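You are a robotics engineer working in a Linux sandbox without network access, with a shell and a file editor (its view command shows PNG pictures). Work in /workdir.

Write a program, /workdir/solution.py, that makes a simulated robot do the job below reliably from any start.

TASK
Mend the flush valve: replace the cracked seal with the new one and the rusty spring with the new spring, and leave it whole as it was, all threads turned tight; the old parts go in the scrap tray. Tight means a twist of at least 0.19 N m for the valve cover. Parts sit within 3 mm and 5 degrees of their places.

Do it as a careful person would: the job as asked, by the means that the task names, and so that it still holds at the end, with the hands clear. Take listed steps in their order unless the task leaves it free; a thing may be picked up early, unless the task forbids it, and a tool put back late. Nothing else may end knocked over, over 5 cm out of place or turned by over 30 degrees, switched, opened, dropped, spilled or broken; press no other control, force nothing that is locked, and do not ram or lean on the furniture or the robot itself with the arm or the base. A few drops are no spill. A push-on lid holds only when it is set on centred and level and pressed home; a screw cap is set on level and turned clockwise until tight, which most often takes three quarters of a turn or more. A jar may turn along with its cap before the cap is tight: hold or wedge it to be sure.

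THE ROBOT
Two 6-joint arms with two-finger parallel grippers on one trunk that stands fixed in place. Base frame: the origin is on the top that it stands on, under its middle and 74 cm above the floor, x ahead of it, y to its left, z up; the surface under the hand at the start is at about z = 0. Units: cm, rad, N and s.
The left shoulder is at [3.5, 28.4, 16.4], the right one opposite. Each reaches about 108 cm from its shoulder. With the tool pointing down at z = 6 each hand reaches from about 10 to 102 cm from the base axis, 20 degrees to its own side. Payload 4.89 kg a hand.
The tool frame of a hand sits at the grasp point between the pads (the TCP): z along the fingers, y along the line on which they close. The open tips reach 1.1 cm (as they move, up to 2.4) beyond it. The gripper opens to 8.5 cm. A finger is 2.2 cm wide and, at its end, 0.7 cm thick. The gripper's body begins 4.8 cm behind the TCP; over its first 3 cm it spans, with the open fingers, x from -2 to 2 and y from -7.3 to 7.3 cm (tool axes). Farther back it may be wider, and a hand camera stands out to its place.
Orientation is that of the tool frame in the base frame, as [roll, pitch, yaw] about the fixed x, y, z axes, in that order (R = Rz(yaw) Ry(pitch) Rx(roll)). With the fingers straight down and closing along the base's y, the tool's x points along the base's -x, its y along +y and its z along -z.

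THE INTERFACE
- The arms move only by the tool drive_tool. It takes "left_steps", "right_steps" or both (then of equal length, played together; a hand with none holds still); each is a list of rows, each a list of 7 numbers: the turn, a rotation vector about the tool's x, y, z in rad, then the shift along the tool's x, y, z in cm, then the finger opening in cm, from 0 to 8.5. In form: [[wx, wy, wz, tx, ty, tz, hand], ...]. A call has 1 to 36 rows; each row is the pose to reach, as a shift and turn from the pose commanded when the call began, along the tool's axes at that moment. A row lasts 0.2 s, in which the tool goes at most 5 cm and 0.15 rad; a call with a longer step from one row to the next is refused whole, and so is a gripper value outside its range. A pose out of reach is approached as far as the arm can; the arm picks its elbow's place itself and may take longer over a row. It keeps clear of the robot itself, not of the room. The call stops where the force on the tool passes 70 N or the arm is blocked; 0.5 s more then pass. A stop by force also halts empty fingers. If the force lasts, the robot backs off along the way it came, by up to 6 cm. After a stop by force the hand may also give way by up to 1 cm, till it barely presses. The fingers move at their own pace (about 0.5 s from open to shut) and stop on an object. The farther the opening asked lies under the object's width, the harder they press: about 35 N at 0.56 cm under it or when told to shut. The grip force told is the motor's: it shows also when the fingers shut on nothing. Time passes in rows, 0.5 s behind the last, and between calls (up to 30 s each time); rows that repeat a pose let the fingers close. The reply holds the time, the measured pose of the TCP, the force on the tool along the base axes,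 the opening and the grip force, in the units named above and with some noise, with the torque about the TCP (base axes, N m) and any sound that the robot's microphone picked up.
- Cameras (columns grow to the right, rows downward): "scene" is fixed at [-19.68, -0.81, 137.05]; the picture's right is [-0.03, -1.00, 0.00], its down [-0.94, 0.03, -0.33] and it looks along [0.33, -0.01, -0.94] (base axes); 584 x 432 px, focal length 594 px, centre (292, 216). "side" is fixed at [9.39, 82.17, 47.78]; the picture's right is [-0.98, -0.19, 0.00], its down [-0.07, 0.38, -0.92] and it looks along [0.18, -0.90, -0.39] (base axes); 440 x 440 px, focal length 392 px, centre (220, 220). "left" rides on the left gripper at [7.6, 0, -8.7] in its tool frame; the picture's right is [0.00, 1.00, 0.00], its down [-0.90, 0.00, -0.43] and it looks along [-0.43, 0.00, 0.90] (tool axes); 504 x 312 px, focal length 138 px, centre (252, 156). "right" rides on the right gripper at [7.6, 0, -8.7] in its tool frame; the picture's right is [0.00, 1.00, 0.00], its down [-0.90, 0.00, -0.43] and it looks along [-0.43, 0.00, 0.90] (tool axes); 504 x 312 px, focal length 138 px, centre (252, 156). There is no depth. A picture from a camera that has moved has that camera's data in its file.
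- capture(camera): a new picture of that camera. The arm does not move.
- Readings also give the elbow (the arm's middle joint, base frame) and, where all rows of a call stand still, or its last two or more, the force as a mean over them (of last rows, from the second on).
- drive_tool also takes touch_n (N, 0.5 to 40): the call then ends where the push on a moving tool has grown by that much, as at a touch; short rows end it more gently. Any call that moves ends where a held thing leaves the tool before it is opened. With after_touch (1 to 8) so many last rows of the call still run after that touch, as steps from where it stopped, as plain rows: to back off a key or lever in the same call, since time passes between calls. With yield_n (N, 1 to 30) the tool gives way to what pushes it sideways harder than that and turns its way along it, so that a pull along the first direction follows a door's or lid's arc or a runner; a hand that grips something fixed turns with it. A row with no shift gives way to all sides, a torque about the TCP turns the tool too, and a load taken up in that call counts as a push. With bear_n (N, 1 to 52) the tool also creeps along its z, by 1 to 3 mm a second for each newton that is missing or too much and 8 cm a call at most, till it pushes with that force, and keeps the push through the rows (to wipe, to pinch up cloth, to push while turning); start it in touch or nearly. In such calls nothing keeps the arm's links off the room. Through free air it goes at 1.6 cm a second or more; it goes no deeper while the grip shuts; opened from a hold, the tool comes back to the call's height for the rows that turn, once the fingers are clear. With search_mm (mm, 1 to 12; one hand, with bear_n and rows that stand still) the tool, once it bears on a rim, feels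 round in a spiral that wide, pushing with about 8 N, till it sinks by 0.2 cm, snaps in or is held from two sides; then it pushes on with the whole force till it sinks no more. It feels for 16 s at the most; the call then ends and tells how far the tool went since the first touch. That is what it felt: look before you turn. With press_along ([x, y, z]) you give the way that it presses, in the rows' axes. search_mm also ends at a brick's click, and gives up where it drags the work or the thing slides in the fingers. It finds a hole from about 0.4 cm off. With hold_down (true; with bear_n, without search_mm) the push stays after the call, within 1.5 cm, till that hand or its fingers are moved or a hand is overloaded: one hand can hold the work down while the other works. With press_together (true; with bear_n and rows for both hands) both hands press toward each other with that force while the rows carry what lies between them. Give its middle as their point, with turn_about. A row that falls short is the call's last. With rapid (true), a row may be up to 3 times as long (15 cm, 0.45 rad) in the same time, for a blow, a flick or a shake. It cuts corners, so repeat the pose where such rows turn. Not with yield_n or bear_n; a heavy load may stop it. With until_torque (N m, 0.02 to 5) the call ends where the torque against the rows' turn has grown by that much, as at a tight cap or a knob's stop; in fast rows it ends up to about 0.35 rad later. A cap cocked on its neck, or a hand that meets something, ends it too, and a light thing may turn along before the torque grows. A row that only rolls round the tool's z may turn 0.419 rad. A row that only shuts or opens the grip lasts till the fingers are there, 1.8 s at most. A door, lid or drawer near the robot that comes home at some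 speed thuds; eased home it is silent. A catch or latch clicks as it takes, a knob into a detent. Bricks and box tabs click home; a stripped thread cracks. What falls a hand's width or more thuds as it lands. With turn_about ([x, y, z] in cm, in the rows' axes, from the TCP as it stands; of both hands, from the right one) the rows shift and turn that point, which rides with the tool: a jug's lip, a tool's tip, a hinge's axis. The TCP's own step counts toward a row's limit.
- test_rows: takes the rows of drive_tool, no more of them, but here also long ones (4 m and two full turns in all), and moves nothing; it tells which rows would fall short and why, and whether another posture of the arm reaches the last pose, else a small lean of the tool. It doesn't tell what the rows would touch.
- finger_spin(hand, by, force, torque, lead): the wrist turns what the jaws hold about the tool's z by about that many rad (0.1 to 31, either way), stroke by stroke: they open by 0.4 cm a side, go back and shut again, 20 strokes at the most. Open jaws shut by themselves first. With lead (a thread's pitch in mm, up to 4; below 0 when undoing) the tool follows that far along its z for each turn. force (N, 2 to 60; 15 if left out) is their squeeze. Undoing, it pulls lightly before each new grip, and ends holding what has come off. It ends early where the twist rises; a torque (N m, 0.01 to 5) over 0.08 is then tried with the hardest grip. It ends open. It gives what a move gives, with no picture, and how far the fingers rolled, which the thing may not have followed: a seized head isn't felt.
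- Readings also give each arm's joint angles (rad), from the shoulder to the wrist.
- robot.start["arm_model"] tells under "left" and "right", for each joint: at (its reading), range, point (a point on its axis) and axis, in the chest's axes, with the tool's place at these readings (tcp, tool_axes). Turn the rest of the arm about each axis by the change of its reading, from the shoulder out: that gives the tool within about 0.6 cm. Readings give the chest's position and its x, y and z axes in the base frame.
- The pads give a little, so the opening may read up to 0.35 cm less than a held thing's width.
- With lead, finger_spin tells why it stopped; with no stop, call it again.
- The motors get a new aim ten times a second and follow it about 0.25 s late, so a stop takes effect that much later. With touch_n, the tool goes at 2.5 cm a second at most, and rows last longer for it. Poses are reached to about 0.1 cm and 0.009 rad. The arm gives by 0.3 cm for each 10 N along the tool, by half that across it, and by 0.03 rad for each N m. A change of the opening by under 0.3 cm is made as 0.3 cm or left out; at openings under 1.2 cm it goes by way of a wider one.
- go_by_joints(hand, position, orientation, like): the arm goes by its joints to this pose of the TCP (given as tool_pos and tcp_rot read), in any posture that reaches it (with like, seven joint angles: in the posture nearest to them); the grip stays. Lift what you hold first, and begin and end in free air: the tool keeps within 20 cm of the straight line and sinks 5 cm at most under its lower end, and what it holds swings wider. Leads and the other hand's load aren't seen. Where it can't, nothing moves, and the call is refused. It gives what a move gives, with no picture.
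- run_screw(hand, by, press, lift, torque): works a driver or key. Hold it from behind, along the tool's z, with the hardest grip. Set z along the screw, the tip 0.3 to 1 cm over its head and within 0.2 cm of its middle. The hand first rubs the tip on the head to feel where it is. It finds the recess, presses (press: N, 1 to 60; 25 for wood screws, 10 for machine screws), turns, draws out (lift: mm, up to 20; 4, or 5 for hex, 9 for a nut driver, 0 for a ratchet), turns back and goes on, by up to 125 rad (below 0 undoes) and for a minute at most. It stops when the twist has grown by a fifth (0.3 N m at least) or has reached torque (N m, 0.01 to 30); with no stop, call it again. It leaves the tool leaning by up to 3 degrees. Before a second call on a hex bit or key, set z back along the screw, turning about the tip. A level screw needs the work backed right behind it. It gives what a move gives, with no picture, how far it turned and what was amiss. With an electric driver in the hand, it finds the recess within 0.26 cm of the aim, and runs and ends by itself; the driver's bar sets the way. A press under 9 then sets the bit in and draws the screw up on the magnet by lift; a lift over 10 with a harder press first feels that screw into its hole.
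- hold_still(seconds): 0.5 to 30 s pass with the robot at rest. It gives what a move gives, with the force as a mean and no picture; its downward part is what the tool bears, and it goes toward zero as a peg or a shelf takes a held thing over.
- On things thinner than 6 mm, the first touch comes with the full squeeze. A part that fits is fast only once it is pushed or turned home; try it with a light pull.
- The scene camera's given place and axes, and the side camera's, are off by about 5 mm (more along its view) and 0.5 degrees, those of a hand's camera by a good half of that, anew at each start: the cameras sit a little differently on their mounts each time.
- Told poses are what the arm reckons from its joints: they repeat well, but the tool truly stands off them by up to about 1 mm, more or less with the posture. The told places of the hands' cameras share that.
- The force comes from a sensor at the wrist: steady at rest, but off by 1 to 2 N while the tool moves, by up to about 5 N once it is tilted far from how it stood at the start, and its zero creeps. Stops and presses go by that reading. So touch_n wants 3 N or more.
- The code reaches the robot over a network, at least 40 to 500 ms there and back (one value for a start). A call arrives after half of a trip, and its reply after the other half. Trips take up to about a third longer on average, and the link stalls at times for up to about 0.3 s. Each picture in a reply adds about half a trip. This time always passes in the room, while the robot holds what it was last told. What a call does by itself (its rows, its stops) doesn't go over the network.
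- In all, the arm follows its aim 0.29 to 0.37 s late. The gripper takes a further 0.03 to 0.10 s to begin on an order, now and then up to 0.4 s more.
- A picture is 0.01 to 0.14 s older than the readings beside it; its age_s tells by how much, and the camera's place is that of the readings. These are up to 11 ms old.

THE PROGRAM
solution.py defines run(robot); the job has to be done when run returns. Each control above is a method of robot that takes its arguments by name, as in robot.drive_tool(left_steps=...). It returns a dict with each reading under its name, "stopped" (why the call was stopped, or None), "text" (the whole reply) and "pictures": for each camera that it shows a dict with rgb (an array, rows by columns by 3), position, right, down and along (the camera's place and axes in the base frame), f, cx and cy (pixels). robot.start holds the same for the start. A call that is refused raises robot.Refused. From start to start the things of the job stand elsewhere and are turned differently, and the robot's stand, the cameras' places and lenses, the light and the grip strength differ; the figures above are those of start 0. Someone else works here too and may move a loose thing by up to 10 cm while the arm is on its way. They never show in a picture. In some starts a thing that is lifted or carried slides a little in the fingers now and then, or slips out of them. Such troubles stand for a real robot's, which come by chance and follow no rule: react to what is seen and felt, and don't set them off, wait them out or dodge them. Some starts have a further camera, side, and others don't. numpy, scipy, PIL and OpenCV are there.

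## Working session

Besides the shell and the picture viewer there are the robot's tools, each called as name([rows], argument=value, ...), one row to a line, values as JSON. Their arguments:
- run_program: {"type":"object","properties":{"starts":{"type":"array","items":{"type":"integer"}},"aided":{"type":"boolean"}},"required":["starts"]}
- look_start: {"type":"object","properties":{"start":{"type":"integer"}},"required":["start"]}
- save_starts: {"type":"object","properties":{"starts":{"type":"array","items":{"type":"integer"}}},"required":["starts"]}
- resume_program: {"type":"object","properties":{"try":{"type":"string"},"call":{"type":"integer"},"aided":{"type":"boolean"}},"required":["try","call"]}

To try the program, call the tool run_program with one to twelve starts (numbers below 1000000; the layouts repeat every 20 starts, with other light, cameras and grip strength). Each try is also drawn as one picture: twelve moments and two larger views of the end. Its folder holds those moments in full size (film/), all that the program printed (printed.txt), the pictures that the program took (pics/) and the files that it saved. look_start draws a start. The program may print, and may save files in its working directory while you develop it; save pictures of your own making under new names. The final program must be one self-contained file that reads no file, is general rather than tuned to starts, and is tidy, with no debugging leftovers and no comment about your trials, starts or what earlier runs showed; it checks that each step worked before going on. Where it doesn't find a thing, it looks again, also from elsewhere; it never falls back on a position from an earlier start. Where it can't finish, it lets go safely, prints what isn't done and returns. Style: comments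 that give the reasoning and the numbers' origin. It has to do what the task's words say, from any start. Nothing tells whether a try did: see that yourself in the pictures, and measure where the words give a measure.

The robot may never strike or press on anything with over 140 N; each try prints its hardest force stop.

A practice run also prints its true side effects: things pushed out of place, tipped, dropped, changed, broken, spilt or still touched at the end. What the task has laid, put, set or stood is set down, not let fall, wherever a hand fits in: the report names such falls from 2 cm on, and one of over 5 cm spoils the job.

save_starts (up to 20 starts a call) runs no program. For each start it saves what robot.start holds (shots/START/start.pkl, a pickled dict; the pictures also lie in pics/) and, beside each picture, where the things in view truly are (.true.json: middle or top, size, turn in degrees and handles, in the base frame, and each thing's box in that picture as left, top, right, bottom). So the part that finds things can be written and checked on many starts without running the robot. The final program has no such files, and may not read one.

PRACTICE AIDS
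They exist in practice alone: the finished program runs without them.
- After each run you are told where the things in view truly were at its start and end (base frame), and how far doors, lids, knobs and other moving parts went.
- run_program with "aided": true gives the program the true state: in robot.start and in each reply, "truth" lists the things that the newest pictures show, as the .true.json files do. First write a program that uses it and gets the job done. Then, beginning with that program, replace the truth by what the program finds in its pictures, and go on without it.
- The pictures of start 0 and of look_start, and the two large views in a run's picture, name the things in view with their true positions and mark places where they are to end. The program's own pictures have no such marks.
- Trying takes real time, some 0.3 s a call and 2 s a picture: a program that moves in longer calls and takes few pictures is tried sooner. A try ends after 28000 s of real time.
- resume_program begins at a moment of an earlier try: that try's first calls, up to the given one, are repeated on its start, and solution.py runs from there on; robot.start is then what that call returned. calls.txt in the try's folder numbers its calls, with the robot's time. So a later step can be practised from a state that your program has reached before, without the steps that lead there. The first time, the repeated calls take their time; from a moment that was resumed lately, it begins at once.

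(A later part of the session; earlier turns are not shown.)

run_program(starts=[87,92,93,94,95,97,98,99,100,101,104,110], aided=true)

```text
start 87: the program ran to its end; ended at 759 s after 379 calls; force stops 0; side effects: none; picture: runs/030_start87/film.png
truly, at the start (base frame, cm): new seal middle [21.2, -20.4, 0.5], turned 22.0 degrees; new spring middle [28.8, -28.7, 1.0], turned -166.0 degrees; valve cover middle [24.3, -10.0, 11.5], turned -90.0 degrees; push button middle [24.3, -10.0, 17.6], turned -90.0 degrees; scrap top [27.8, 17.0, 0.4], turned -90.0 degrees; leaflet middle [60.0, -6.4, 13.3], turned -105.0 degrees
truly, at the end (base frame, cm): new seal middle [24.3, -10.0, 9.0], turned 127.0 degrees; new spring middle [24.3, -10.0, 13.0], turned -60.0 degrees; valve cover middle [24.3, -10.0, 11.5], turned 103.0 degrees; push button middle [24.3, -10.0, 17.6], turned -75.0 degrees; cracked seal middle [28.0, 17.5, 0.9], turned -164.0 degrees; rusty spring middle [28.0, 13.2, 1.4], turned -164.0 degrees; scrap top [27.8, 17.0, 0.4], turned -90.0 degrees
real 778 cpu 8 ['[379] The valve is mended.']

start 92: the program ran to its end; ended at 57 s after 34 calls; force stops 0; side effects: none; picture: runs/030_start92/film.png
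truly, at the start (base frame, cm): new seal middle [9.3, -26.6, 0.5], turned 174.0 degrees; new spring middle [44.4, -13.5, 1.0], turned -155.0 degrees; valve cover middle [24.3, 5.0, 11.5], turned -90.0 degrees; push button middle [24.3, 5.0, 17.6], turned -90.0 degrees; scrap top [27.8, 32.0, 0.4], turned -90.0 degrees; leaflet middle [50.0, 17.5, 13.3], turned -89.0 degrees; scrap tray middle [27.8, 32.0, 1.5], turned -90.0 degrees
truly, at the end (base frame, cm): new seal middle [9.3, -26.6, 0.5], turned 174.0 degrees; new spring middle [44.4, -13.5, 1.0], turned -155.0 degrees; valve cover middle [24.3, 5.0, 11.5], turned -90.0 degrees; push button middle [24.3, 5.0, 17.6], turned -90.0 degrees; scrap top [27.8, 32.0, 0.4], turned -90.0 degrees
real 44 cpu 1 ['[34] Not done: the push button to the bench, the valve cover to the bench, the spring retainer to the bench, the rusty spring to the tray, the strainer to the bench, the piston to the bench, the cracked seal to the tray, the new seal to the stem, the piston to the stem, the strainer to the stem, the new spring to the stem, the spring retainer to the stem, the valve cover to the stem, the push button to the stem']

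start 93: the program ran to its end; ended at 793 s after 487 calls; force stops 0; side effects: none; picture: runs/030_start93/film.png
truly, at the start (base frame, cm): new seal middle [19.6, -25.0, 0.5], turned 27.0 degrees; new spring middle [26.4, -33.4, 1.0], turned 118.0 degrees; valve cover middle [19.3, -10.0, 11.5], turned -90.0 degrees; push button middle [19.3, -10.0, 17.6], turned -90.0 degrees; scrap top [22.8, 17.0, 0.4], turned -90.0 degrees; leaflet middle [51.7, -7.2, 13.3], turned -93.0 degrees
truly, at the end (base frame, cm): new seal middle [19.4, -10.0, 9.0], turned -139.0 degrees; new spring middle [19.3, -10.0, 13.0], turned -151.0 degrees; valve cover middle [19.3, -10.0, 11.5], turned 99.0 degrees; push button middle [19.3, -10.0, 17.6], turned -112.0 degrees; cracked seal middle [22.6, 17.7, 0.9], turned 135.0 degrees; rusty spring middle [22.7, 12.9, 1.4], turned 180.0 degrees; scrap top [22.8, 17.0, 0.4], turned -90.0 degrees
real 788 cpu 10 ['[487] The valve is mended.']

start 94: the program ran to its end; ended at 653 s after 392 calls; force stops 0; side effects: none; picture: runs/030_start94/film.png
truly, at the start (base frame, cm): new seal middle [18.7, -9.9, 0.5], turned 37.0 degrees; new spring middle [9.0, -3.5, 1.0], turned 73.0 degrees; valve cover middle [19.3, 5.0, 11.5], turned -90.0 degrees; push button middle [19.3, 5.0, 17.6], turned -90.0 degrees; scrap top [22.8, 32.0, 0.4], turned -90.0 degrees; leaflet middle [54.4, 10.6, 13.3], turned -106.0 degrees
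truly, at the end (base frame, cm): new seal middle [19.3, 4.9, 9.0], turned -84.0 degrees; new spring middle [19.3, 4.9, 13.0], turned -3.0 degrees; valve cover middle [19.3, 5.0, 11.5], turned 84.0 degrees; push button middle [19.3, 5.0, 17.7], turned -105.0 degrees; cracked seal middle [23.0, 29.4, 0.9], turned -59.0 degrees; scrap top [22.8, 32.0, 0.4], turned -90.0 degrees
real 663 cpu 9 ['[392] The valve is mended.']

start 95: the program ran to its end; ended at 705 s after 437 calls; force stops 0; side effects: none; picture: runs/030_start95/film.png
truly, at the start (base frame, cm): new seal middle [5.0, 11.4, 0.5], turned 12.0 degrees; new spring middle [21.3, -7.3, 1.0], turned -84.0 degrees; valve cover middle [14.3, 5.0, 11.5], turned -90.0 degrees; push button middle [14.3, 5.0, 17.6], turned -90.0 degrees; scrap top [17.8, 32.0, 0.4], turned -90.0 degrees
truly, at the end (base frame, cm): new seal middle [14.3, 5.0, 9.0], turned 123.0 degrees; new spring middle [14.3, 5.0, 13.0], turned 156.0 degrees; valve cover middle [14.3, 5.0, 11.5], turned 62.0 degrees; push button middle [14.3, 5.0, 17.6], turned -120.0 degrees; cracked seal middle [17.6, 29.2, 0.9], turned -90.0 degrees; scrap top [17.8, 32.0, 0.4], turned -90.0 degrees
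real 736 cpu 10 ['[437] The valve is mended.']

start 97: the program ran to its end; ended at 699 s after 438 calls; force stops 0; side effects: none; picture: runs/030_start97/film.png
truly, at the start (base frame, cm): new seal middle [18.2, -14.9, 0.5], turned 16.0 degrees; new spring middle [24.8, -10.5, 1.0], turned 25.0 degrees; valve cover middle [24.3, 0.0, 11.5], turned -90.0 degrees; push button middle [24.3, 0.0, 17.6], turned -90.0 degrees; scrap top [27.8, 27.0, 0.4], turned -90.0 degrees; leaflet middle [54.0, -12.1, 13.3], turned -87.0 degrees
truly, at the end (base frame, cm): new seal middle [24.3, 0.0, 9.0], turned -119.0 degrees; piston middle [24.4, 0.0, 10.2], turned -88.0 degrees; strainer middle [24.3, 0.0, 11.5], turned -90.0 degrees; new spring middle [24.3, 0.0, 13.0], turned -58.0 degrees; spring retainer middle [24.4, 0.0, 14.5], turned 124.0 degrees; valve cover middle [41.9, -17.3, 2.8], turned 4.0 degrees; push button middle [17.0, 13.0, 1.2], turned -45.0 degrees; cracked seal middle [28.1, 25.4, 0.9], turned -59.0 degrees; rusty spring middle [28.1, 30.9, 1.4], turned -46.0 degrees; scrap top [27.8, 27.0, 0.4], turned -90.0 degrees
real 703 cpu 15 ['[438] Not done: the valve cover to the stem, the push button to the stem']

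start 98: the program ran to its end; ended at 808 s after 452 calls; force stops 0; side effects: fv seal old was dropped, not set down; picture: runs/030_start98/film.png
truly, at the start (base frame, cm): new seal middle [25.6, -45.2, 0.5], turned -71.0 degrees; new spring middle [33.6, -19.9, 1.0], turned -167.0 degrees; valve cover middle [24.3, -15.0, 11.5], turned -90.0 degrees; push button middle [24.3, -15.0, 17.6], turned -90.0 degrees; scrap top [27.8, 12.0, 0.4], turned -90.0 degrees; leaflet middle [52.6, -21.5, 13.3], turned -106.0 degrees
truly, at the end (base frame, cm): new seal middle [24.3, -15.0, 9.0], turned 107.0 degrees; piston middle [24.4, -15.0, 10.2], turned -84.0 degrees; strainer middle [24.3, -15.0, 11.5], turned -75.0 degrees; new spring middle [24.4, -15.0, 13.0], turned 32.0 degrees; spring retainer middle [24.3, -15.0, 14.5], turned -40.0 degrees; valve cover middle [24.3, -15.0, 11.5], turned 108.0 degrees; push button middle [24.3, -15.0, 17.6], turned -90.0 degrees; cracked seal middle [43.8, -8.4, 0.5], turned -19.0 degrees; rusty spring middle [28.1, 8.3, 1.4], turned -134.0 degrees; scrap top [27.8, 12.0, 0.4], turned -90.0 degrees
real 824 cpu 18 ['[452] Not done: the cracked seal to the tray']

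start 99: the program ran to its end; ended at 575 s after 359 calls; force stops 0; side effects: none; picture: runs/030_start99/film.png
truly, at the start (base frame, cm): new seal middle [6.7, -21.4, 0.5], turned -13.0 degrees; new spring middle [15.1, -24.5, 1.0], turned 59.0 degrees; valve cover middle [19.3, -15.0, 11.5], turned -90.0 degrees; push button middle [19.3, -15.0, 17.6], turned -90.0 degrees; scrap top [22.8, 12.0, 0.4], turned -90.0 degrees; leaflet middle [51.2, -28.2, 13.3], turned -102.0 degrees
truly, at the end (base frame, cm): new seal middle [19.3, -15.0, 9.0], turned 17.0 degrees; piston middle [19.3, -15.0, 10.2], turned -41.0 degrees; strainer middle [19.3, -14.9, 11.5], turned -53.0 degrees; new spring middle [19.3, -15.0, 13.0], turned 91.0 degrees; spring retainer middle [19.4, -15.0, 14.5], turned -89.0 degrees; valve cover middle [27.9, -32.4, 2.8], turned 15.0 degrees; push button middle [31.0, -4.0, 1.2], turned -90.0 degrees; cracked seal middle [23.1, 14.6, 0.9], turned -164.0 degrees; rusty spring middle [23.0, 8.1, 1.4], turned -163.0 degrees; scrap top [22.8, 12.0, 0.4], turned -90.0 degrees; leaflet middle [51.2, -28.2, 13.3], turned -102.0 degrees
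real 610 cpu 9 ['[359] Not done: the valve cover to the stem, the push button to the stem']

start 100: the program ran to its end; ended at 683 s after 385 calls; force stops 0; side effects: none; picture: runs/030_start100/film.png
truly, at the start (base frame, cm): new seal middle [9.9, -20.9, 0.5], turned 164.0 degrees; new spring middle [16.2, -30.9, 1.0], turned -36.0 degrees; valve cover middle [19.3, 0.0, 11.5], turned -90.0 degrees; push button middle [19.3, 0.0, 17.6], turned -90.0 degrees; scrap top [22.8, 27.0, 0.4], turned -90.0 degrees; leaflet middle [44.5, -13.8, 13.3], turned -108.0 degrees
truly, at the end (base frame, cm): new seal middle [19.3, 0.0, 9.0], turned -69.0 degrees; new spring middle [19.3, 0.0, 13.0], turned -7.0 degrees; valve cover middle [19.3, 0.0, 11.5], turned 105.0 degrees; push button middle [19.3, 0.0, 17.6], turned -75.0 degrees; cracked seal middle [22.6, 29.0, 0.9], turned 119.0 degrees; rusty spring middle [22.9, 23.4, 1.4], turned -122.0 degrees; scrap top [22.8, 27.0, 0.4], turned -90.0 degrees
real 698 cpu 9 ['[385] The valve is mended.']

start 101: the program ran to its end; ended at 638 s after 383 calls; force stops 0; side effects: none; picture: runs/030_start101/film.png
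truly, at the start (base frame, cm): new seal middle [10.0, -22.8, 0.5], turned 114.0 degrees; new spring middle [29.9, -14.7, 1.0], turned 59.0 degrees; valve cover middle [24.3, -5.0, 11.5], turned -90.0 degrees; push button middle [24.3, -5.0, 17.6], turned -90.0 degrees; scrap top [27.8, 22.0, 0.4], turned -90.0 degrees; leaflet middle [58.8, -12.0, 13.3], turned -91.0 degrees
truly, at the end (base frame, cm): new seal middle [24.4, -5.0, 9.0], turned -155.0 degrees; new spring middle [24.3, -5.0, 13.0], turned 179.0 degrees; valve cover middle [24.3, -5.0, 11.5], turned 108.0 degrees; push button middle [24.3, -5.0, 17.6], turned -104.0 degrees; cracked seal middle [27.6, 23.1, 0.9], turned -180.0 degrees; rusty spring middle [27.8, 18.5, 1.4], turned -134.0 degrees; scrap top [27.8, 22.0, 0.4], turned -90.0 degrees
real 646 cpu 8 ['[383] The valve is mended.']

start 104: the program ran to its end; ended at 624 s after 374 calls; force stops 0; side effects: none; picture: runs/030_start104/film.png
truly, at the start (base frame, cm): new seal middle [20.3, -23.4, 0.5], turned 17.0 degrees; new spring middle [24.5, -14.3, 1.0], turned 16.0 degrees; valve cover middle [19.3, 0.0, 11.5], turned -90.0 degrees; push button middle [19.3, 0.0, 17.6], turned -90.0 degrees; scrap top [22.8, 27.0, 0.4], turned -90.0 degrees; leaflet middle [50.6, 12.2, 13.3], turned -74.0 degrees
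truly, at the end (base frame, cm): new seal middle [19.3, -0.1, 9.0], turned 151.0 degrees; new spring middle [19.4, 0.0, 13.0], turned 62.0 degrees; valve cover middle [19.3, 0.0, 11.5], turned 121.0 degrees; push button middle [19.3, 0.0, 17.6], turned -75.0 degrees; cracked seal middle [22.6, 29.1, 0.9], turned 135.0 degrees; rusty spring middle [22.6, 23.7, 1.4], turned -105.0 degrees; scrap top [22.8, 27.0, 0.4], turned -90.0 degrees
real 654 cpu 8 ['[374] The valve is mended.']

start 110: the program ran to its end; ended at 643 s after 395 calls; force stops 0; side effects: none; picture: runs/030_start110/film.png
truly, at the start (base frame, cm): new seal middle [13.3, -15.0, 0.5], turned -151.0 degrees; new spring middle [30.6, -9.6, 1.0], turned -150.0 degrees; valve cover middle [24.3, -5.0, 11.5], turned -90.0 degrees; push button middle [24.3, -5.0, 17.6], turned -90.0 degrees; scrap top [27.8, 22.0, 0.4], turned -90.0 degrees; leaflet middle [57.9, -3.1, 13.3], turned -83.0 degrees; scrap tray middle [27.8, 22.0, 1.5], turned -90.0 degrees
truly, at the end (base frame, cm): new seal middle [24.3, -4.9, 9.0], turned -2.0 degrees; new spring middle [24.3, -4.9, 13.0], turned -1.0 degrees; valve cover middle [24.3, -5.0, 11.5], turned 92.0 degrees; push button middle [24.3, -5.0, 17.6], turned -90.0 degrees; cracked seal middle [27.5, 22.9, 0.9], turned -180.0 degrees; rusty spring middle [27.6, 18.4, 1.4], turned -135.0 degrees; scrap top [27.8, 22.0, 0.4], turned -90.0 degrees
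real 649 cpu 9 ['[395] The valve is mended.']
```

```bash
cd /workdir && wc -l src/*.py && ls runs | tail -15 && tail -40 runs/030_start92/printed.txt && tail -50 runs/030_start92/log.txt
```

```text
  163 src/a_head.py
  283 src/b_vision.py
  320 src/c_arm.py
  833 src/d_job.py
 1599 total
029_start90
029_start91
029_start96
030_start100
030_start101
030_start104
030_start110
030_start87
030_start92
030_start93
030_start94
030_start95
030_start97
030_start98
030_start99
real 44 cpu 1 ['[34] Not done: the push button to the bench, the valve cover to the bench, the spring retainer to the bench, the rusty spring to the tray, the strainer to the bench, the piston to the bench, the cracked seal to the tray, the new seal to the stem, the piston to the stem, the strainer to the stem, the new spring to the stem, the spring retainer to the stem, the valve cover to the stem, the push button to the stem']
[10] Setback: a picture doesn't show the bench.
[18] Setback: the left arm finds no clear way.
[26] Setback: a picture doesn't show the bench.
[30] Giving up: the valve or the scrap tray is nowhere to be seen.
[34] Not done: the push button to the bench, the valve cover to the bench, the spring retainer to the bench, the rusty spring to the tray, the strainer to the bench, the piston to the bench, the cracked seal to the tray, the new seal to the stem, the piston to the stem, the strainer to the stem, the new spring to the stem, the spring retainer to the stem, the valve cover to the stem, the push button to the stem
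```

```bash
cd /workdir && cat src/a_head.py src/b_vision.py
```

```text
"""Mend the flush valve: strip it, scrap the old seal and spring, and build it up with the new ones.

The valve is a stack on one upright stem. From below, as its leaflet draws it: seal, piston,
strainer, spring, spring retainer, a screwed cover and a pushed-on button. The stem is longer than
the fingers, so the rings are held with the hand leaning, which also puts the hand's camera right
over their bore. Cover and button are held from straight above, to be turned and pressed.

Units are cm, rad, N and s, in the base frame. A pose is (x, y, z, bearing, lean) of the TCP: the
bearing is the side that the hand's camera is on, the lean tips the fingers toward that side.
"""
from contextlib import suppress
from itertools import product

import cv2
import numpy as np
from scipy.optimize import least_squares
from scipy.spatial.transform import Rotation

UP = np.array([0.0, 0.0, 1.0])
RISE = np.array([0.0, 0.0, 1.0, 0.0, 0.0])
ROLL = np.array([0.0, 0.0, 0.0, 1.0, 0.0])

# Measures of the things themselves; where they stand is always found in the pictures.
PLATE = (12.0, 9.0, 0.8)            # the valve's blue foot: length, width, height
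BOLTS = np.array([[a * 4.8, b * 3.3, 1.05] for a in (-1, 1) for b in (-1, 1)])  # heads, from its middle
STEM_TOP = 17.5
OVER_STEM = STEM_TOP + 1.6          # clear of it, even for a part that has slid down in the fingers
PITCH = 0.2                         # of the cover's thread
THREAD = 0.6                        # its length: three turns
TRAY = (14.0, 11.0, 3.0)
TRAY_FLOOR = 0.4
LEAFLET = (42.0, 15.0, 26.5)        # an A3 card that slopes at 60 degrees: width, depth, height

# The task asks for 0.19 N m. The thread's friction and the sensor's noise are each about 0.05 N m.
TIGHT = 0.19 + 0.05 + 0.05

# From the robot's description.
BENCH = np.array([30.0, 0.0, 0.0])  # the middle of what both arms reach: searches spread from here
EYE = np.array([7.6, 0.0, -8.7])    # the hand's camera, in the tool's frame
WIDE = 8.5                          # full opening
SLACK = 1.4                         # of open fingers round a part: a side gets thrice the error of a look
PAD = 1.1                           # half a finger's width
MAX_ROWS = 36
FAST, TURN_STEP, ROLL_STEP = 4.5, 0.14, 0.41    # a row's step, each just inside its limit
BRISK = 0.5                         # the step that touch_n allows (2.5 cm/s)
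GENTLE = 0.12                       # a stop comes 0.3 s late: 0.2 cm or about 6 N more at this step
LEAN = np.radians(38)               # puts the camera plumb over the fingertips: atan(8.3 / 10.6)
TIP_FROM, TIP_TO = np.radians([55, -35])    # a quarter turn in which wrist and camera both clear the bench
BEARINGS = np.radians(np.arange(0, 360, 15))
TIME_LIMIT = 2400                   # robot's seconds; about four times what the job needs


class Setback(Exception):
    """A step didn't work, and may be tried again."""


class Slipped(Setback):
    """The part that was held has left the fingers."""


class Missed(Setback):
    """The part isn't where it was thought to be."""


class Lost(Missed):
    """A search of the whole bench hasn't found the part."""


class NoWay(Setback):
    """This arm has no clear way to where it is needed."""


class Crowded(NoWay):
    """The hand has no room to grip the part."""


class GiveUp(Exception):
    """The job can't be finished."""


# ---------------------------------------------------------------------------------- geometry

def heading(angle):
    """The level unit vector(s) at that angle from the base's x."""
    return np.stack([np.cos(angle), np.sin(angle), np.zeros_like(angle, dtype=float)], -1)


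def wrap(angle):
    return (angle + np.pi) % (2 * np.pi) - np.pi


def at_height(point, z):
    return np.array([point[0], point[1], z], float)


def apart(a, b):
    """The level distance between points."""
    return np.linalg.norm(np.asarray(a)[..., :2] - np.asarray(b)[..., :2], axis=-1)


def turned(points, yaw):
    return Rotation.from_euler("z", yaw).apply(points)


def tool_axes(pose):
    """The tool's axes, as columns, for one pose or many."""
    pose = np.asarray(pose, float)
    side, lean = heading(pose[..., 3]), pose[..., 4, None]
    x = np.cos(lean) * side + np.sin(lean) * UP
    z = np.sin(lean) * side - np.cos(lean) * UP
    return np.stack([x, np.cross(z, x), z], -1)


def pose_for(point, held_at, bearing, lean):
    """The pose that brings held_at (tool's frame) to the point."""
    pose = np.array([0, 0, 0, bearing, lean], float)
    pose[:3] = point - tool_axes(pose) @ held_at
    return pose


def between(start, end, step, turn_step):
    """Evenly spaced poses after start, up to and with end."""
    change = end - start
    count = int(np.ceil(max(np.linalg.norm(change[:3]) / step, np.linalg.norm(change[3:]) / turn_step, 1)))
    return [start + change * k / count for k in range(1, count + 1)]


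def tip_reach(gap):
    """How far the fingertips stand beyond the TCP: they swing on 5.7 cm links, 2.4 shut, 1.1 open."""
    return 2.4 - 5.7 + np.sqrt(5.7 ** 2 - (gap / 2 - 0.55) ** 2)


def plane(middle, reach, step):
    """A square, level grid of points round the middle; the first index runs along x."""
    line = np.arange(-round(reach / step), round(reach / step) + 1) * step
    x, y = np.meshgrid(line, line, indexing="ij")
    return np.stack([x, y, np.zeros_like(x)], -1) + middle


class Solid:
    """An upright box whose corners are rounded by radius, its rims by bevel; with no size, a cylinder."""

    def __init__(self, middle, top, radius=0.0, size=(0.0, 0.0), yaw=0.0, bottom=0.0, bevel=0.0):
        self.middle, self.half = at_height(middle, 0), np.array(size[:2]) / 2
        self.top, self.bottom, self.radius, self.yaw, self.bevel = top, bottom, radius, yaw, bevel

    def level_distance(self, points):
        sides = heading(np.array([self.yaw, self.yaw + np.pi / 2]))
        out = np.abs((points - self.middle) @ sides.T) - self.half
        return np.linalg.norm(np.maximum(out, 0), axis=-1) + np.minimum(out.max(-1), 0) - self.radius

    def distance(self, points):
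        level = self.level_distance(points) + self.bevel
        plumb = np.maximum(points[..., 2] - self.top, self.bottom - points[..., 2]) + self.bevel
        inside = np.minimum(np.maximum(level, plumb), 0)
        return np.hypot(np.maximum(level, 0), np.maximum(plumb, 0)) + inside - self.bevel

    def outline(self):
        rays = heading((np.arange(16) + 0.5) * np.pi / 8)
        ring = self.middle + turned(np.sign(rays) * [*self.half, 0] + self.radius * rays, self.yaw)
        return np.vstack([ring + self.bottom * UP, ring + self.top * UP])


# ------------------------------------------------------------------------------------ seeing
# A tone is (log red/green, log blue/green, log green), less that of the bench's green mat in the
# same picture, which takes out brightness and colour cast. Each test lies about midway between
# the tone noted beside it and the tones of the other things.

HUE_FIRST = np.float32([2, 2, 1])   # weights for a change of tone: hue is steadier than light


def mat(tone):
    return np.hypot(tone[..., 0], tone[..., 1]) < 0.11


def grey(tone):             # (0.22, 0.14), at any brightness
    return (np.hypot(tone[..., 0] - 0.22, tone[..., 1] - 0.14) < 0.2) & ~mat(tone)


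def white(tone):            # strainer and leaflet: (0.2, 0.13, 0.45)
    return grey(tone) & (tone[..., 2] > 0.12)


def red(tone):              # new seal: (1.15, 0.05, -0.7)
    return (tone[..., 0] > 0.6) & (tone[..., 1] > -0.12)


def orange(tone):           # tray: (0.8, -0.3, -0.1)
    return (tone[..., 0] > 0.5) & (tone[..., 1] < -0.02) & (tone[..., 1] > -tone[..., 0])


def brass(tone):            # piston: (0.43, -0.9, -0.5)
    return (tone[..., 0] > 0.15) & (tone[..., 1] < -0.3) & (tone[..., 1] < -tone[..., 0])


def rust(tone):             # old spring: (0.5, -0.07, -0.9)
    return (tone[..., 0] > 0.28) & (tone[..., 0] < 0.8) & (np.abs(tone[..., 1]) < 0.3) & (tone[..., 2] < -0.3)


def blue(tone):             # retainer: (-0.34, 0.7, -0.4)
    return (tone[..., 1] - tone[..., 0] > 0.65) & (tone[..., 2] < 0.1)


def navy(tone):             # the valve's plate: (0, 0.42, -0.4)
    return (tone[..., 1] - tone[..., 0] > 0.15) & (tone[..., 1] > 0.2) & (tone[..., 2] < -0.08)


def disc_kernel(radius):
    size = 2 * int(round(radius)) + 1
    return cv2.getStructuringElement(cv2.MORPH_ELLIPSE, (size, size))


def corrected(axes, eye, mount):
    """A camera's axes and place, given how it is turned (3) and shifted (3) on its mount."""
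    return Rotation.from_rotvec(mount[:3]).as_matrix() @ axes, eye + mount[3:6] @ axes


class View:
    """One picture, read by asking what it shows at points of the room."""

    def __init__(self, picture, mount=np.zeros(6)):
        self.told = np.array([picture["right"], picture["down"], picture["along"]]), np.array(picture["position"])
        self.axes, self.eye = corrected(*self.told, mount)
        self.focal, self.centre = picture["f"], np.array([picture["cx"], picture["cy"]]) - 0.5
        # The 8 keeps the grain of dark pixels from swamping their hue.
        r, g, b = cv2.split(np.log(cv2.GaussianBlur(np.float32(picture["rgb"]), (0, 0), 0.6) + 8))
        self.tone = cv2.merge([r - g, b - g, g])
        self.covered = np.zeros(g.shape, np.uint8)
        bench = self.tones(plane(BENCH, 45, 1.0)).reshape(-1, 3)
        green = bench[(bench[:, 0] < -0.04) & (bench[:, 1] < -0.04) & (bench[:, 0] + bench[:, 1] < -0.22)]
        if len(green) < 50:
            raise Setback("a picture doesn't show the bench")
        self.tone -= np.median(green, axis=0)

    def project(self, points):
        """Pixels of the points; what is behind the camera lands far outside the picture."""
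        local = (points - self.eye) @ self.axes.T
        return np.clip(local[..., :2] / np.maximum(local[..., 2:], 1e-3) * self.focal + self.centre, -2e4, 2e4)

    def sample(self, image, points, outside=0.0):
        """The image's values at a table (rows by columns by 3) of points."""
        return cv2.remap(image, np.float32(self.project(points)), None, cv2.INTER_LINEAR, borderValue=outside)

    def tones(self, points):
        return self.sample(self.tone, points)

    def shade(self, mask, outline):
        """Mark in the mask what a convex body hides, with 2 px for the picture's blur."""
        outline = outline[(outline - self.eye) @ self.axes[2] > 1]
        if len(outline) > 2:
            hull = cv2.convexHull(np.int32(np.round(self.project(outline))))
            cv2.fillConvexPoly(mask, hull, 1)
            cv2.polylines(mask, [hull], True, 1, 3)

    def shows(self, points, solids=()):
        """Which points are in the picture, and behind neither the hand nor one of the solids."""
        mask = self.covered.copy()
        for solid in solids:
            self.shade(mask, solid.outline())
        return self.sample(mask, points, outside=1) == 0

    def evidence(self, colour):
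        """1 where the colour shows, -1 where the mat does, 0 where something else is in the way."""
        return (np.float32(colour(self.tone)) - mat(self.tone)) * (1 - self.covered)


def find_rectangle(views, colour, size, middle, reach):
    """Middle and yaw of a level rectangle of that colour, at the height of middle, or None."""
    if not views:
        return None
    step = 0.5 if reach > 25 else 0.25
    grid = plane(middle, reach, step)
    layers = [view.sample(view.evidence(colour), grid) for view in views]
    evidence, seen = np.mean(layers, axis=0), np.float32(np.max(layers, axis=0) > 0.5)
    around = plane(np.zeros(3), np.hypot(*size[:2]) / 2 + 1.5, step)
    best, found = 0.0, None
    for yaw in np.radians(np.arange(0, 180, 5)):
        out = Solid(np.zeros(3), 0, size=size, yaw=yaw).level_distance(around)
        inside, wider = (np.float32(np.clip((edge - out) / step + 0.5, 0, 1)) for edge in (0, 1.5))
        score = cv2.filter2D(evidence, -1, 2 * inside - wider, borderType=cv2.BORDER_CONSTANT)
        # Much of it may be hidden, but a fifth has to show.
        score[cv2.filter2D(seen, -1, inside / inside.sum(), borderType=cv2.BORDER_CONSTANT) < 0.2] = 0
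        if score.max() > best:
            best, found = score.max(), (at_height(grid.reshape(-1, 3)[score.argmax()], 0), yaw)
    return found


def find_leaflet(views):
    """Middle of the leaflet and the way its face rises, or None: white on the face, none round it."""
    if not views:
        return None
    width, depth, height = LEAFLET
    face = [(s, w) for s in (0.07, 0.5, 0.93) for w in (-0.46, -0.23, 0, 0.23, 0.46)]
    rim = [(s, w) for s in (0.1, 0.5, 0.9) for w in (-0.55, 0.55)]
    rim += [(s, w) for s in (-0.07, 1.07) for w in (-0.4, 0, 0.4)]
    up, across = np.array(face + rim).T[:, :, None]
    weights = np.r_[np.ones(len(face)) / len(face), -0.5 * np.ones(len(rim)) / len(rim)]
    images = [cv2.GaussianBlur(view.evidence(white), (0, 0), 3) for view in views]

    def best_of(xs, ys, yaws):
        places = np.stack(np.meshgrid(xs, ys, [0.0]), -1).reshape(-1, 1, 3)
        results = []
        for yaw in yaws:
            shape = (up - 0.5) * depth * heading(yaw) + across * width * heading(yaw + np.pi / 2) + up * height * UP
            score = sum(view.sample(image, places + shape) @ weights for view, image in zip(views, images))
            results.append((score.max(), *places[score.argmax(), 0, :2], yaw))
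        return max(results)

    _, x, y, yaw = best_of(np.arange(-36, 85, 3), np.arange(-66, 67, 3), np.radians(np.arange(0, 360, 12)))
    # From above it looks much the same turned round, so the finer search tries both ways.
    near = np.linspace(-1, 1, 21)
    score, x, y, yaw = best_of(x + 10 * near, y + 10 * near, np.r_[yaw + 0.35 * near, yaw + np.pi + 0.35 * near])
    # Bare mat scores below 0, and each picture with the whole card in it adds about 1.
    return (np.array([x, y, 0]), yaw) if score > 0.5 else None


def find_bolt(view, guess):
    """The pixel of a bolt's head (1 cm across, pale on the dark plate) near the guess, or None."""
    step, reach = 0.05, 1.0
    grid = plane(guess, reach + 1.1, step)
    radius = apart(plane(np.zeros(3), 1.1, step), np.zeros(3))
    head, round_it = radius < 0.5, (radius > 0.75) & (radius < 1.05)
    tones = view.tones(grid)
    light = np.exp(tones[..., 0] + tones[..., 2])
    match = cv2.matchTemplate(light, np.float32(head / head.sum() - round_it / round_it.sum()), cv2.TM_CCORR)
    i, j = np.unravel_index(match.argmax(), match.shape)
    window = np.s_[i:i + len(radius), j:j + len(radius)]
    if match.max() < 0.2 or navy(tones[window])[round_it].mean() < 0.8 or not view.shows(grid[window])[head].all():
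        return None
    weight = np.maximum(light[window] - np.median(light[window][round_it]) - 0.3 * match.max(), 0) * (radius < 0.85)
    return view.project(np.tensordot(weight, grid[window], 2) / weight.sum())


def find_circle(view, guess, radii, reach):
    """The middle of level, concentric edges near the guess, and how clear the outer ones are (0 to 1).

    It wants the same change of tone all the way round. Each change is capped, so that a highlight
    on chrome counts for no more than a plain edge.
    """
    step = 0.04
    margin = int(np.ceil(max(radii) / step)) + 1
    grid = plane(guess, reach + margin * step, step)
    image = cv2.GaussianBlur(view.tones(grid) * HUE_FIRST, (0, 0), 1.2)
    slope = np.array(np.gradient(image, step, axis=(0, 1)))
    slope *= (view.shows(grid) / (np.sqrt((slope ** 2).sum((0, 3))) + 1.0))[..., None]
    size = len(grid) - 2 * margin
    rays = heading(np.arange(48) * np.pi / 24)[:, :2]
    outward = [ray[0] * slope[0] + ray[1] * slope[1] for ray in rays]
    edges = []
    for radius in radii:
        corners = margin + np.round(rays * radius / step).astype(int)
        ring = sum(out[i:i + size, j:j + size] for out, (i, j) in zip(outward, corners))
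        edges.append(np.linalg.norm(ring, axis=-1) / len(rays))
    score = sum(edge ** 2 * np.sqrt(radius) for edge, radius in zip(edges, radii))
    i, j = np.unravel_index(score.argmax(), score.shape)
    clear = max(edge[i, j] for edge, radius in zip(edges, radii) if radius > 0.6 * max(radii))
    return grid[i + margin, j + margin], clear


def find_blobs(view, part, near, reach, solids):
    """Patches on the bench that could be the part, as (doubt, place, outline), likeliest first."""
    step = 0.25 if reach > 25 else 0.125
    grid = plane(at_height(near, 0.75 * part.height), reach, step)
    tones, shown = view.tones(grid), view.shows(grid, solids)
    mask = cv2.morphologyEx(np.uint8(part.colour(tones) & shown), cv2.MORPH_CLOSE, disc_kernel(0.4 / step))
    # Blur draws a thin line of mixed tone round coloured things. Where one joins the part, its core stands in.
    cores = cv2.morphologyEx(mask, cv2.MORPH_OPEN, disc_kernel(0.3 / step))
    ground = mat(tones) | navy(tones) | orange(tones)
    blobs = []
    for contour in (c for m in (mask, cores) for c in cv2.findContours(m, cv2.RETR_EXTERNAL, cv2.CHAIN_APPROX_NONE)[0]):
        hull = cv2.convexHull(contour)
        (j, i), sides, _ = cv2.minAreaRect(hull)
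        place = grid[0, 0] + np.array([i, j, 0]) * step
        # Seen at a slant, the part's side adds to its top.
        side = part.height * apart(place, view.eye) / (view.eye[2] - place[2])
        area = (cv2.contourArea(hull) + cv2.arcLength(hull, True) / 2) * step ** 2
        faces = [np.pi * part.width ** 2 / 4] + [part.width * part.height] * part.upset
        misfit = max(np.log(min(faces) / (area + 1e-6)), np.log((area + 1e-6) / (max(faces) + side * part.width)), 0)
        if misfit > 1.2 or max(sides) * step > 1.3 * np.hypot(part.width, part.height) + side:
            continue
        if any(apart(place, blob[1]) < part.width / 2 for blob in blobs):
            continue
        filled = cv2.fillConvexPoly(np.zeros_like(mask), hull, 1)
        border = cv2.dilate(filled, disc_kernel(1.0 / step)) > cv2.dilate(filled, disc_kernel(0.4 / step))
        # A piece of something larger has no bare ground round it.
        alone = (ground & view.shows(grid))[border].mean()
        # A part stands out from that ground by 0.4 or more, a shadow by about 0.1.
        contrast = np.linalg.norm((tones[filled > 0] - np.median(tones[border], axis=0)) * HUE_FIRST, axis=1).mean()
        if alone > 0.45 and contrast > 0.25:
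            doubt = misfit + 2 * (1 - alone) + 0.3 * (1 / contrast - 1) + apart(place, near) / (3 * reach)
            blobs.append((doubt, at_height(place, 0), grid[hull[:, 0, 1], hull[:, 0, 0]]))
    return sorted(blobs, key=lambda blob: blob[0])


def find_posture(view, part, middle, outline):
    """From plumb above: how many quarter turns the part is from upright, and its axis' heading if it lies.

    An edge is held as a complex number at twice its direction's angle, so that opposite ones add up.
    """
    step = 0.05
    grid = plane(middle, part.width / 2 + 0.3, step)
    ray = (grid - middle) @ [1, 1j, 0]
    radius, tones = np.abs(ray), view.tones(grid)
    light, shown = tones[..., 2], view.shows(grid) & (radius < part.width / 2 + 0.3)

    def edges_of(image, blur):
        along_x, along_y = np.gradient(cv2.GaussianBlur(image, (0, 0), blur / step), step, axis=(0, 1))
        return np.atleast_3d((along_x + 1j * along_y) ** 2).sum(-1) * shown

    edges = edges_of(tones * HUE_FIRST, 0.06)
    edges /= np.abs(edges) + 1
    circular = (edges * np.exp(-2j * np.angle(ray))).real.sum() / np.abs(edges).sum()
    square = (edges ** 2).sum() / (np.abs(edges) ** 2).sum()
    # Of a standing ring's edges over 0.7 are circular, of a lying one's under 0.5. Its two ends are alike.
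    # A flat ring on its edge would also be narrow.
    breadth = np.ptp(outline @ heading(BEARINGS).T, axis=0).min()
    if part.lean and (circular > 0.58 or 2 * part.height < part.width < 1.2 * breadth):
        return 0, None
    # Reflections spoil that test on chrome; there under 0.16 are square when it stands, over 0.32 when it lies.
    if not part.lean and abs(square) < 0.24:
        # Upside down, the cover shows its dark inside, and the button the dark hole that takes the stem.
        if part.height > part.width:
            return 2 * int(np.percentile(light[radius < 0.4 * part.width], 90) < -0.3), None
        return 2 * int(light[radius < 0.25].mean() < light[np.abs(radius - 0.65) < 0.1].mean() - 0.5), None
    if abs(part.width - part.height) < 0.5:
        # A spring's outline is square, but the gleam on it runs along its axis.
        return 1, np.angle(edges_of(np.exp(light), 0.2).sum()) / 2 + np.pi / 2
    sides = np.angle(square) / 4 + np.array([0, np.pi / 2])
    return 1, sides[np.argmax((part.height - part.width) * np.ptp(outline @ heading(sides).T, axis=0))]


def find_in_tray(view, part, tray, solids):
    """Where in the tray an old part lies, or None. Rust has the tray's hue, so it is sought as a dark spot."""
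    step = 0.125
    grid = plane(at_height(tray[0], TRAY_FLOOR + part.height / 2), 11, step)
    tones = view.tones(grid)
    light = cv2.GaussianBlur(tones[..., 0] + tones[..., 2], (0, 0), 0.15 / step)
    # Along every line through it the floor is brighter on one side at least; not so along a wall's shadow.
    shifts = np.int32(np.round(heading(np.arange(8) * np.pi / 8)[:, :2] * (part.width / 2 + 0.5) / step))
    around = np.min([np.maximum(np.roll(light, s, (0, 1)), np.roll(light, -s, (0, 1))) for s in shifts], axis=0)
    darker = around - cv2.dilate(light, disc_kernel(0.2 * part.width / step))
    darker *= view.shows(grid, solids) & (Solid(tray[0], 0, size=TRAY, yaw=tray[1]).level_distance(grid) < -2.0)
    # The seal is darker by 0.4 and the spring by 0.8, a soft shadow by up to 0.2.
    return at_height(grid.reshape(-1, 3)[darker.argmax()], TRAY_FLOOR) if darker.max() > 0.3 else None
```

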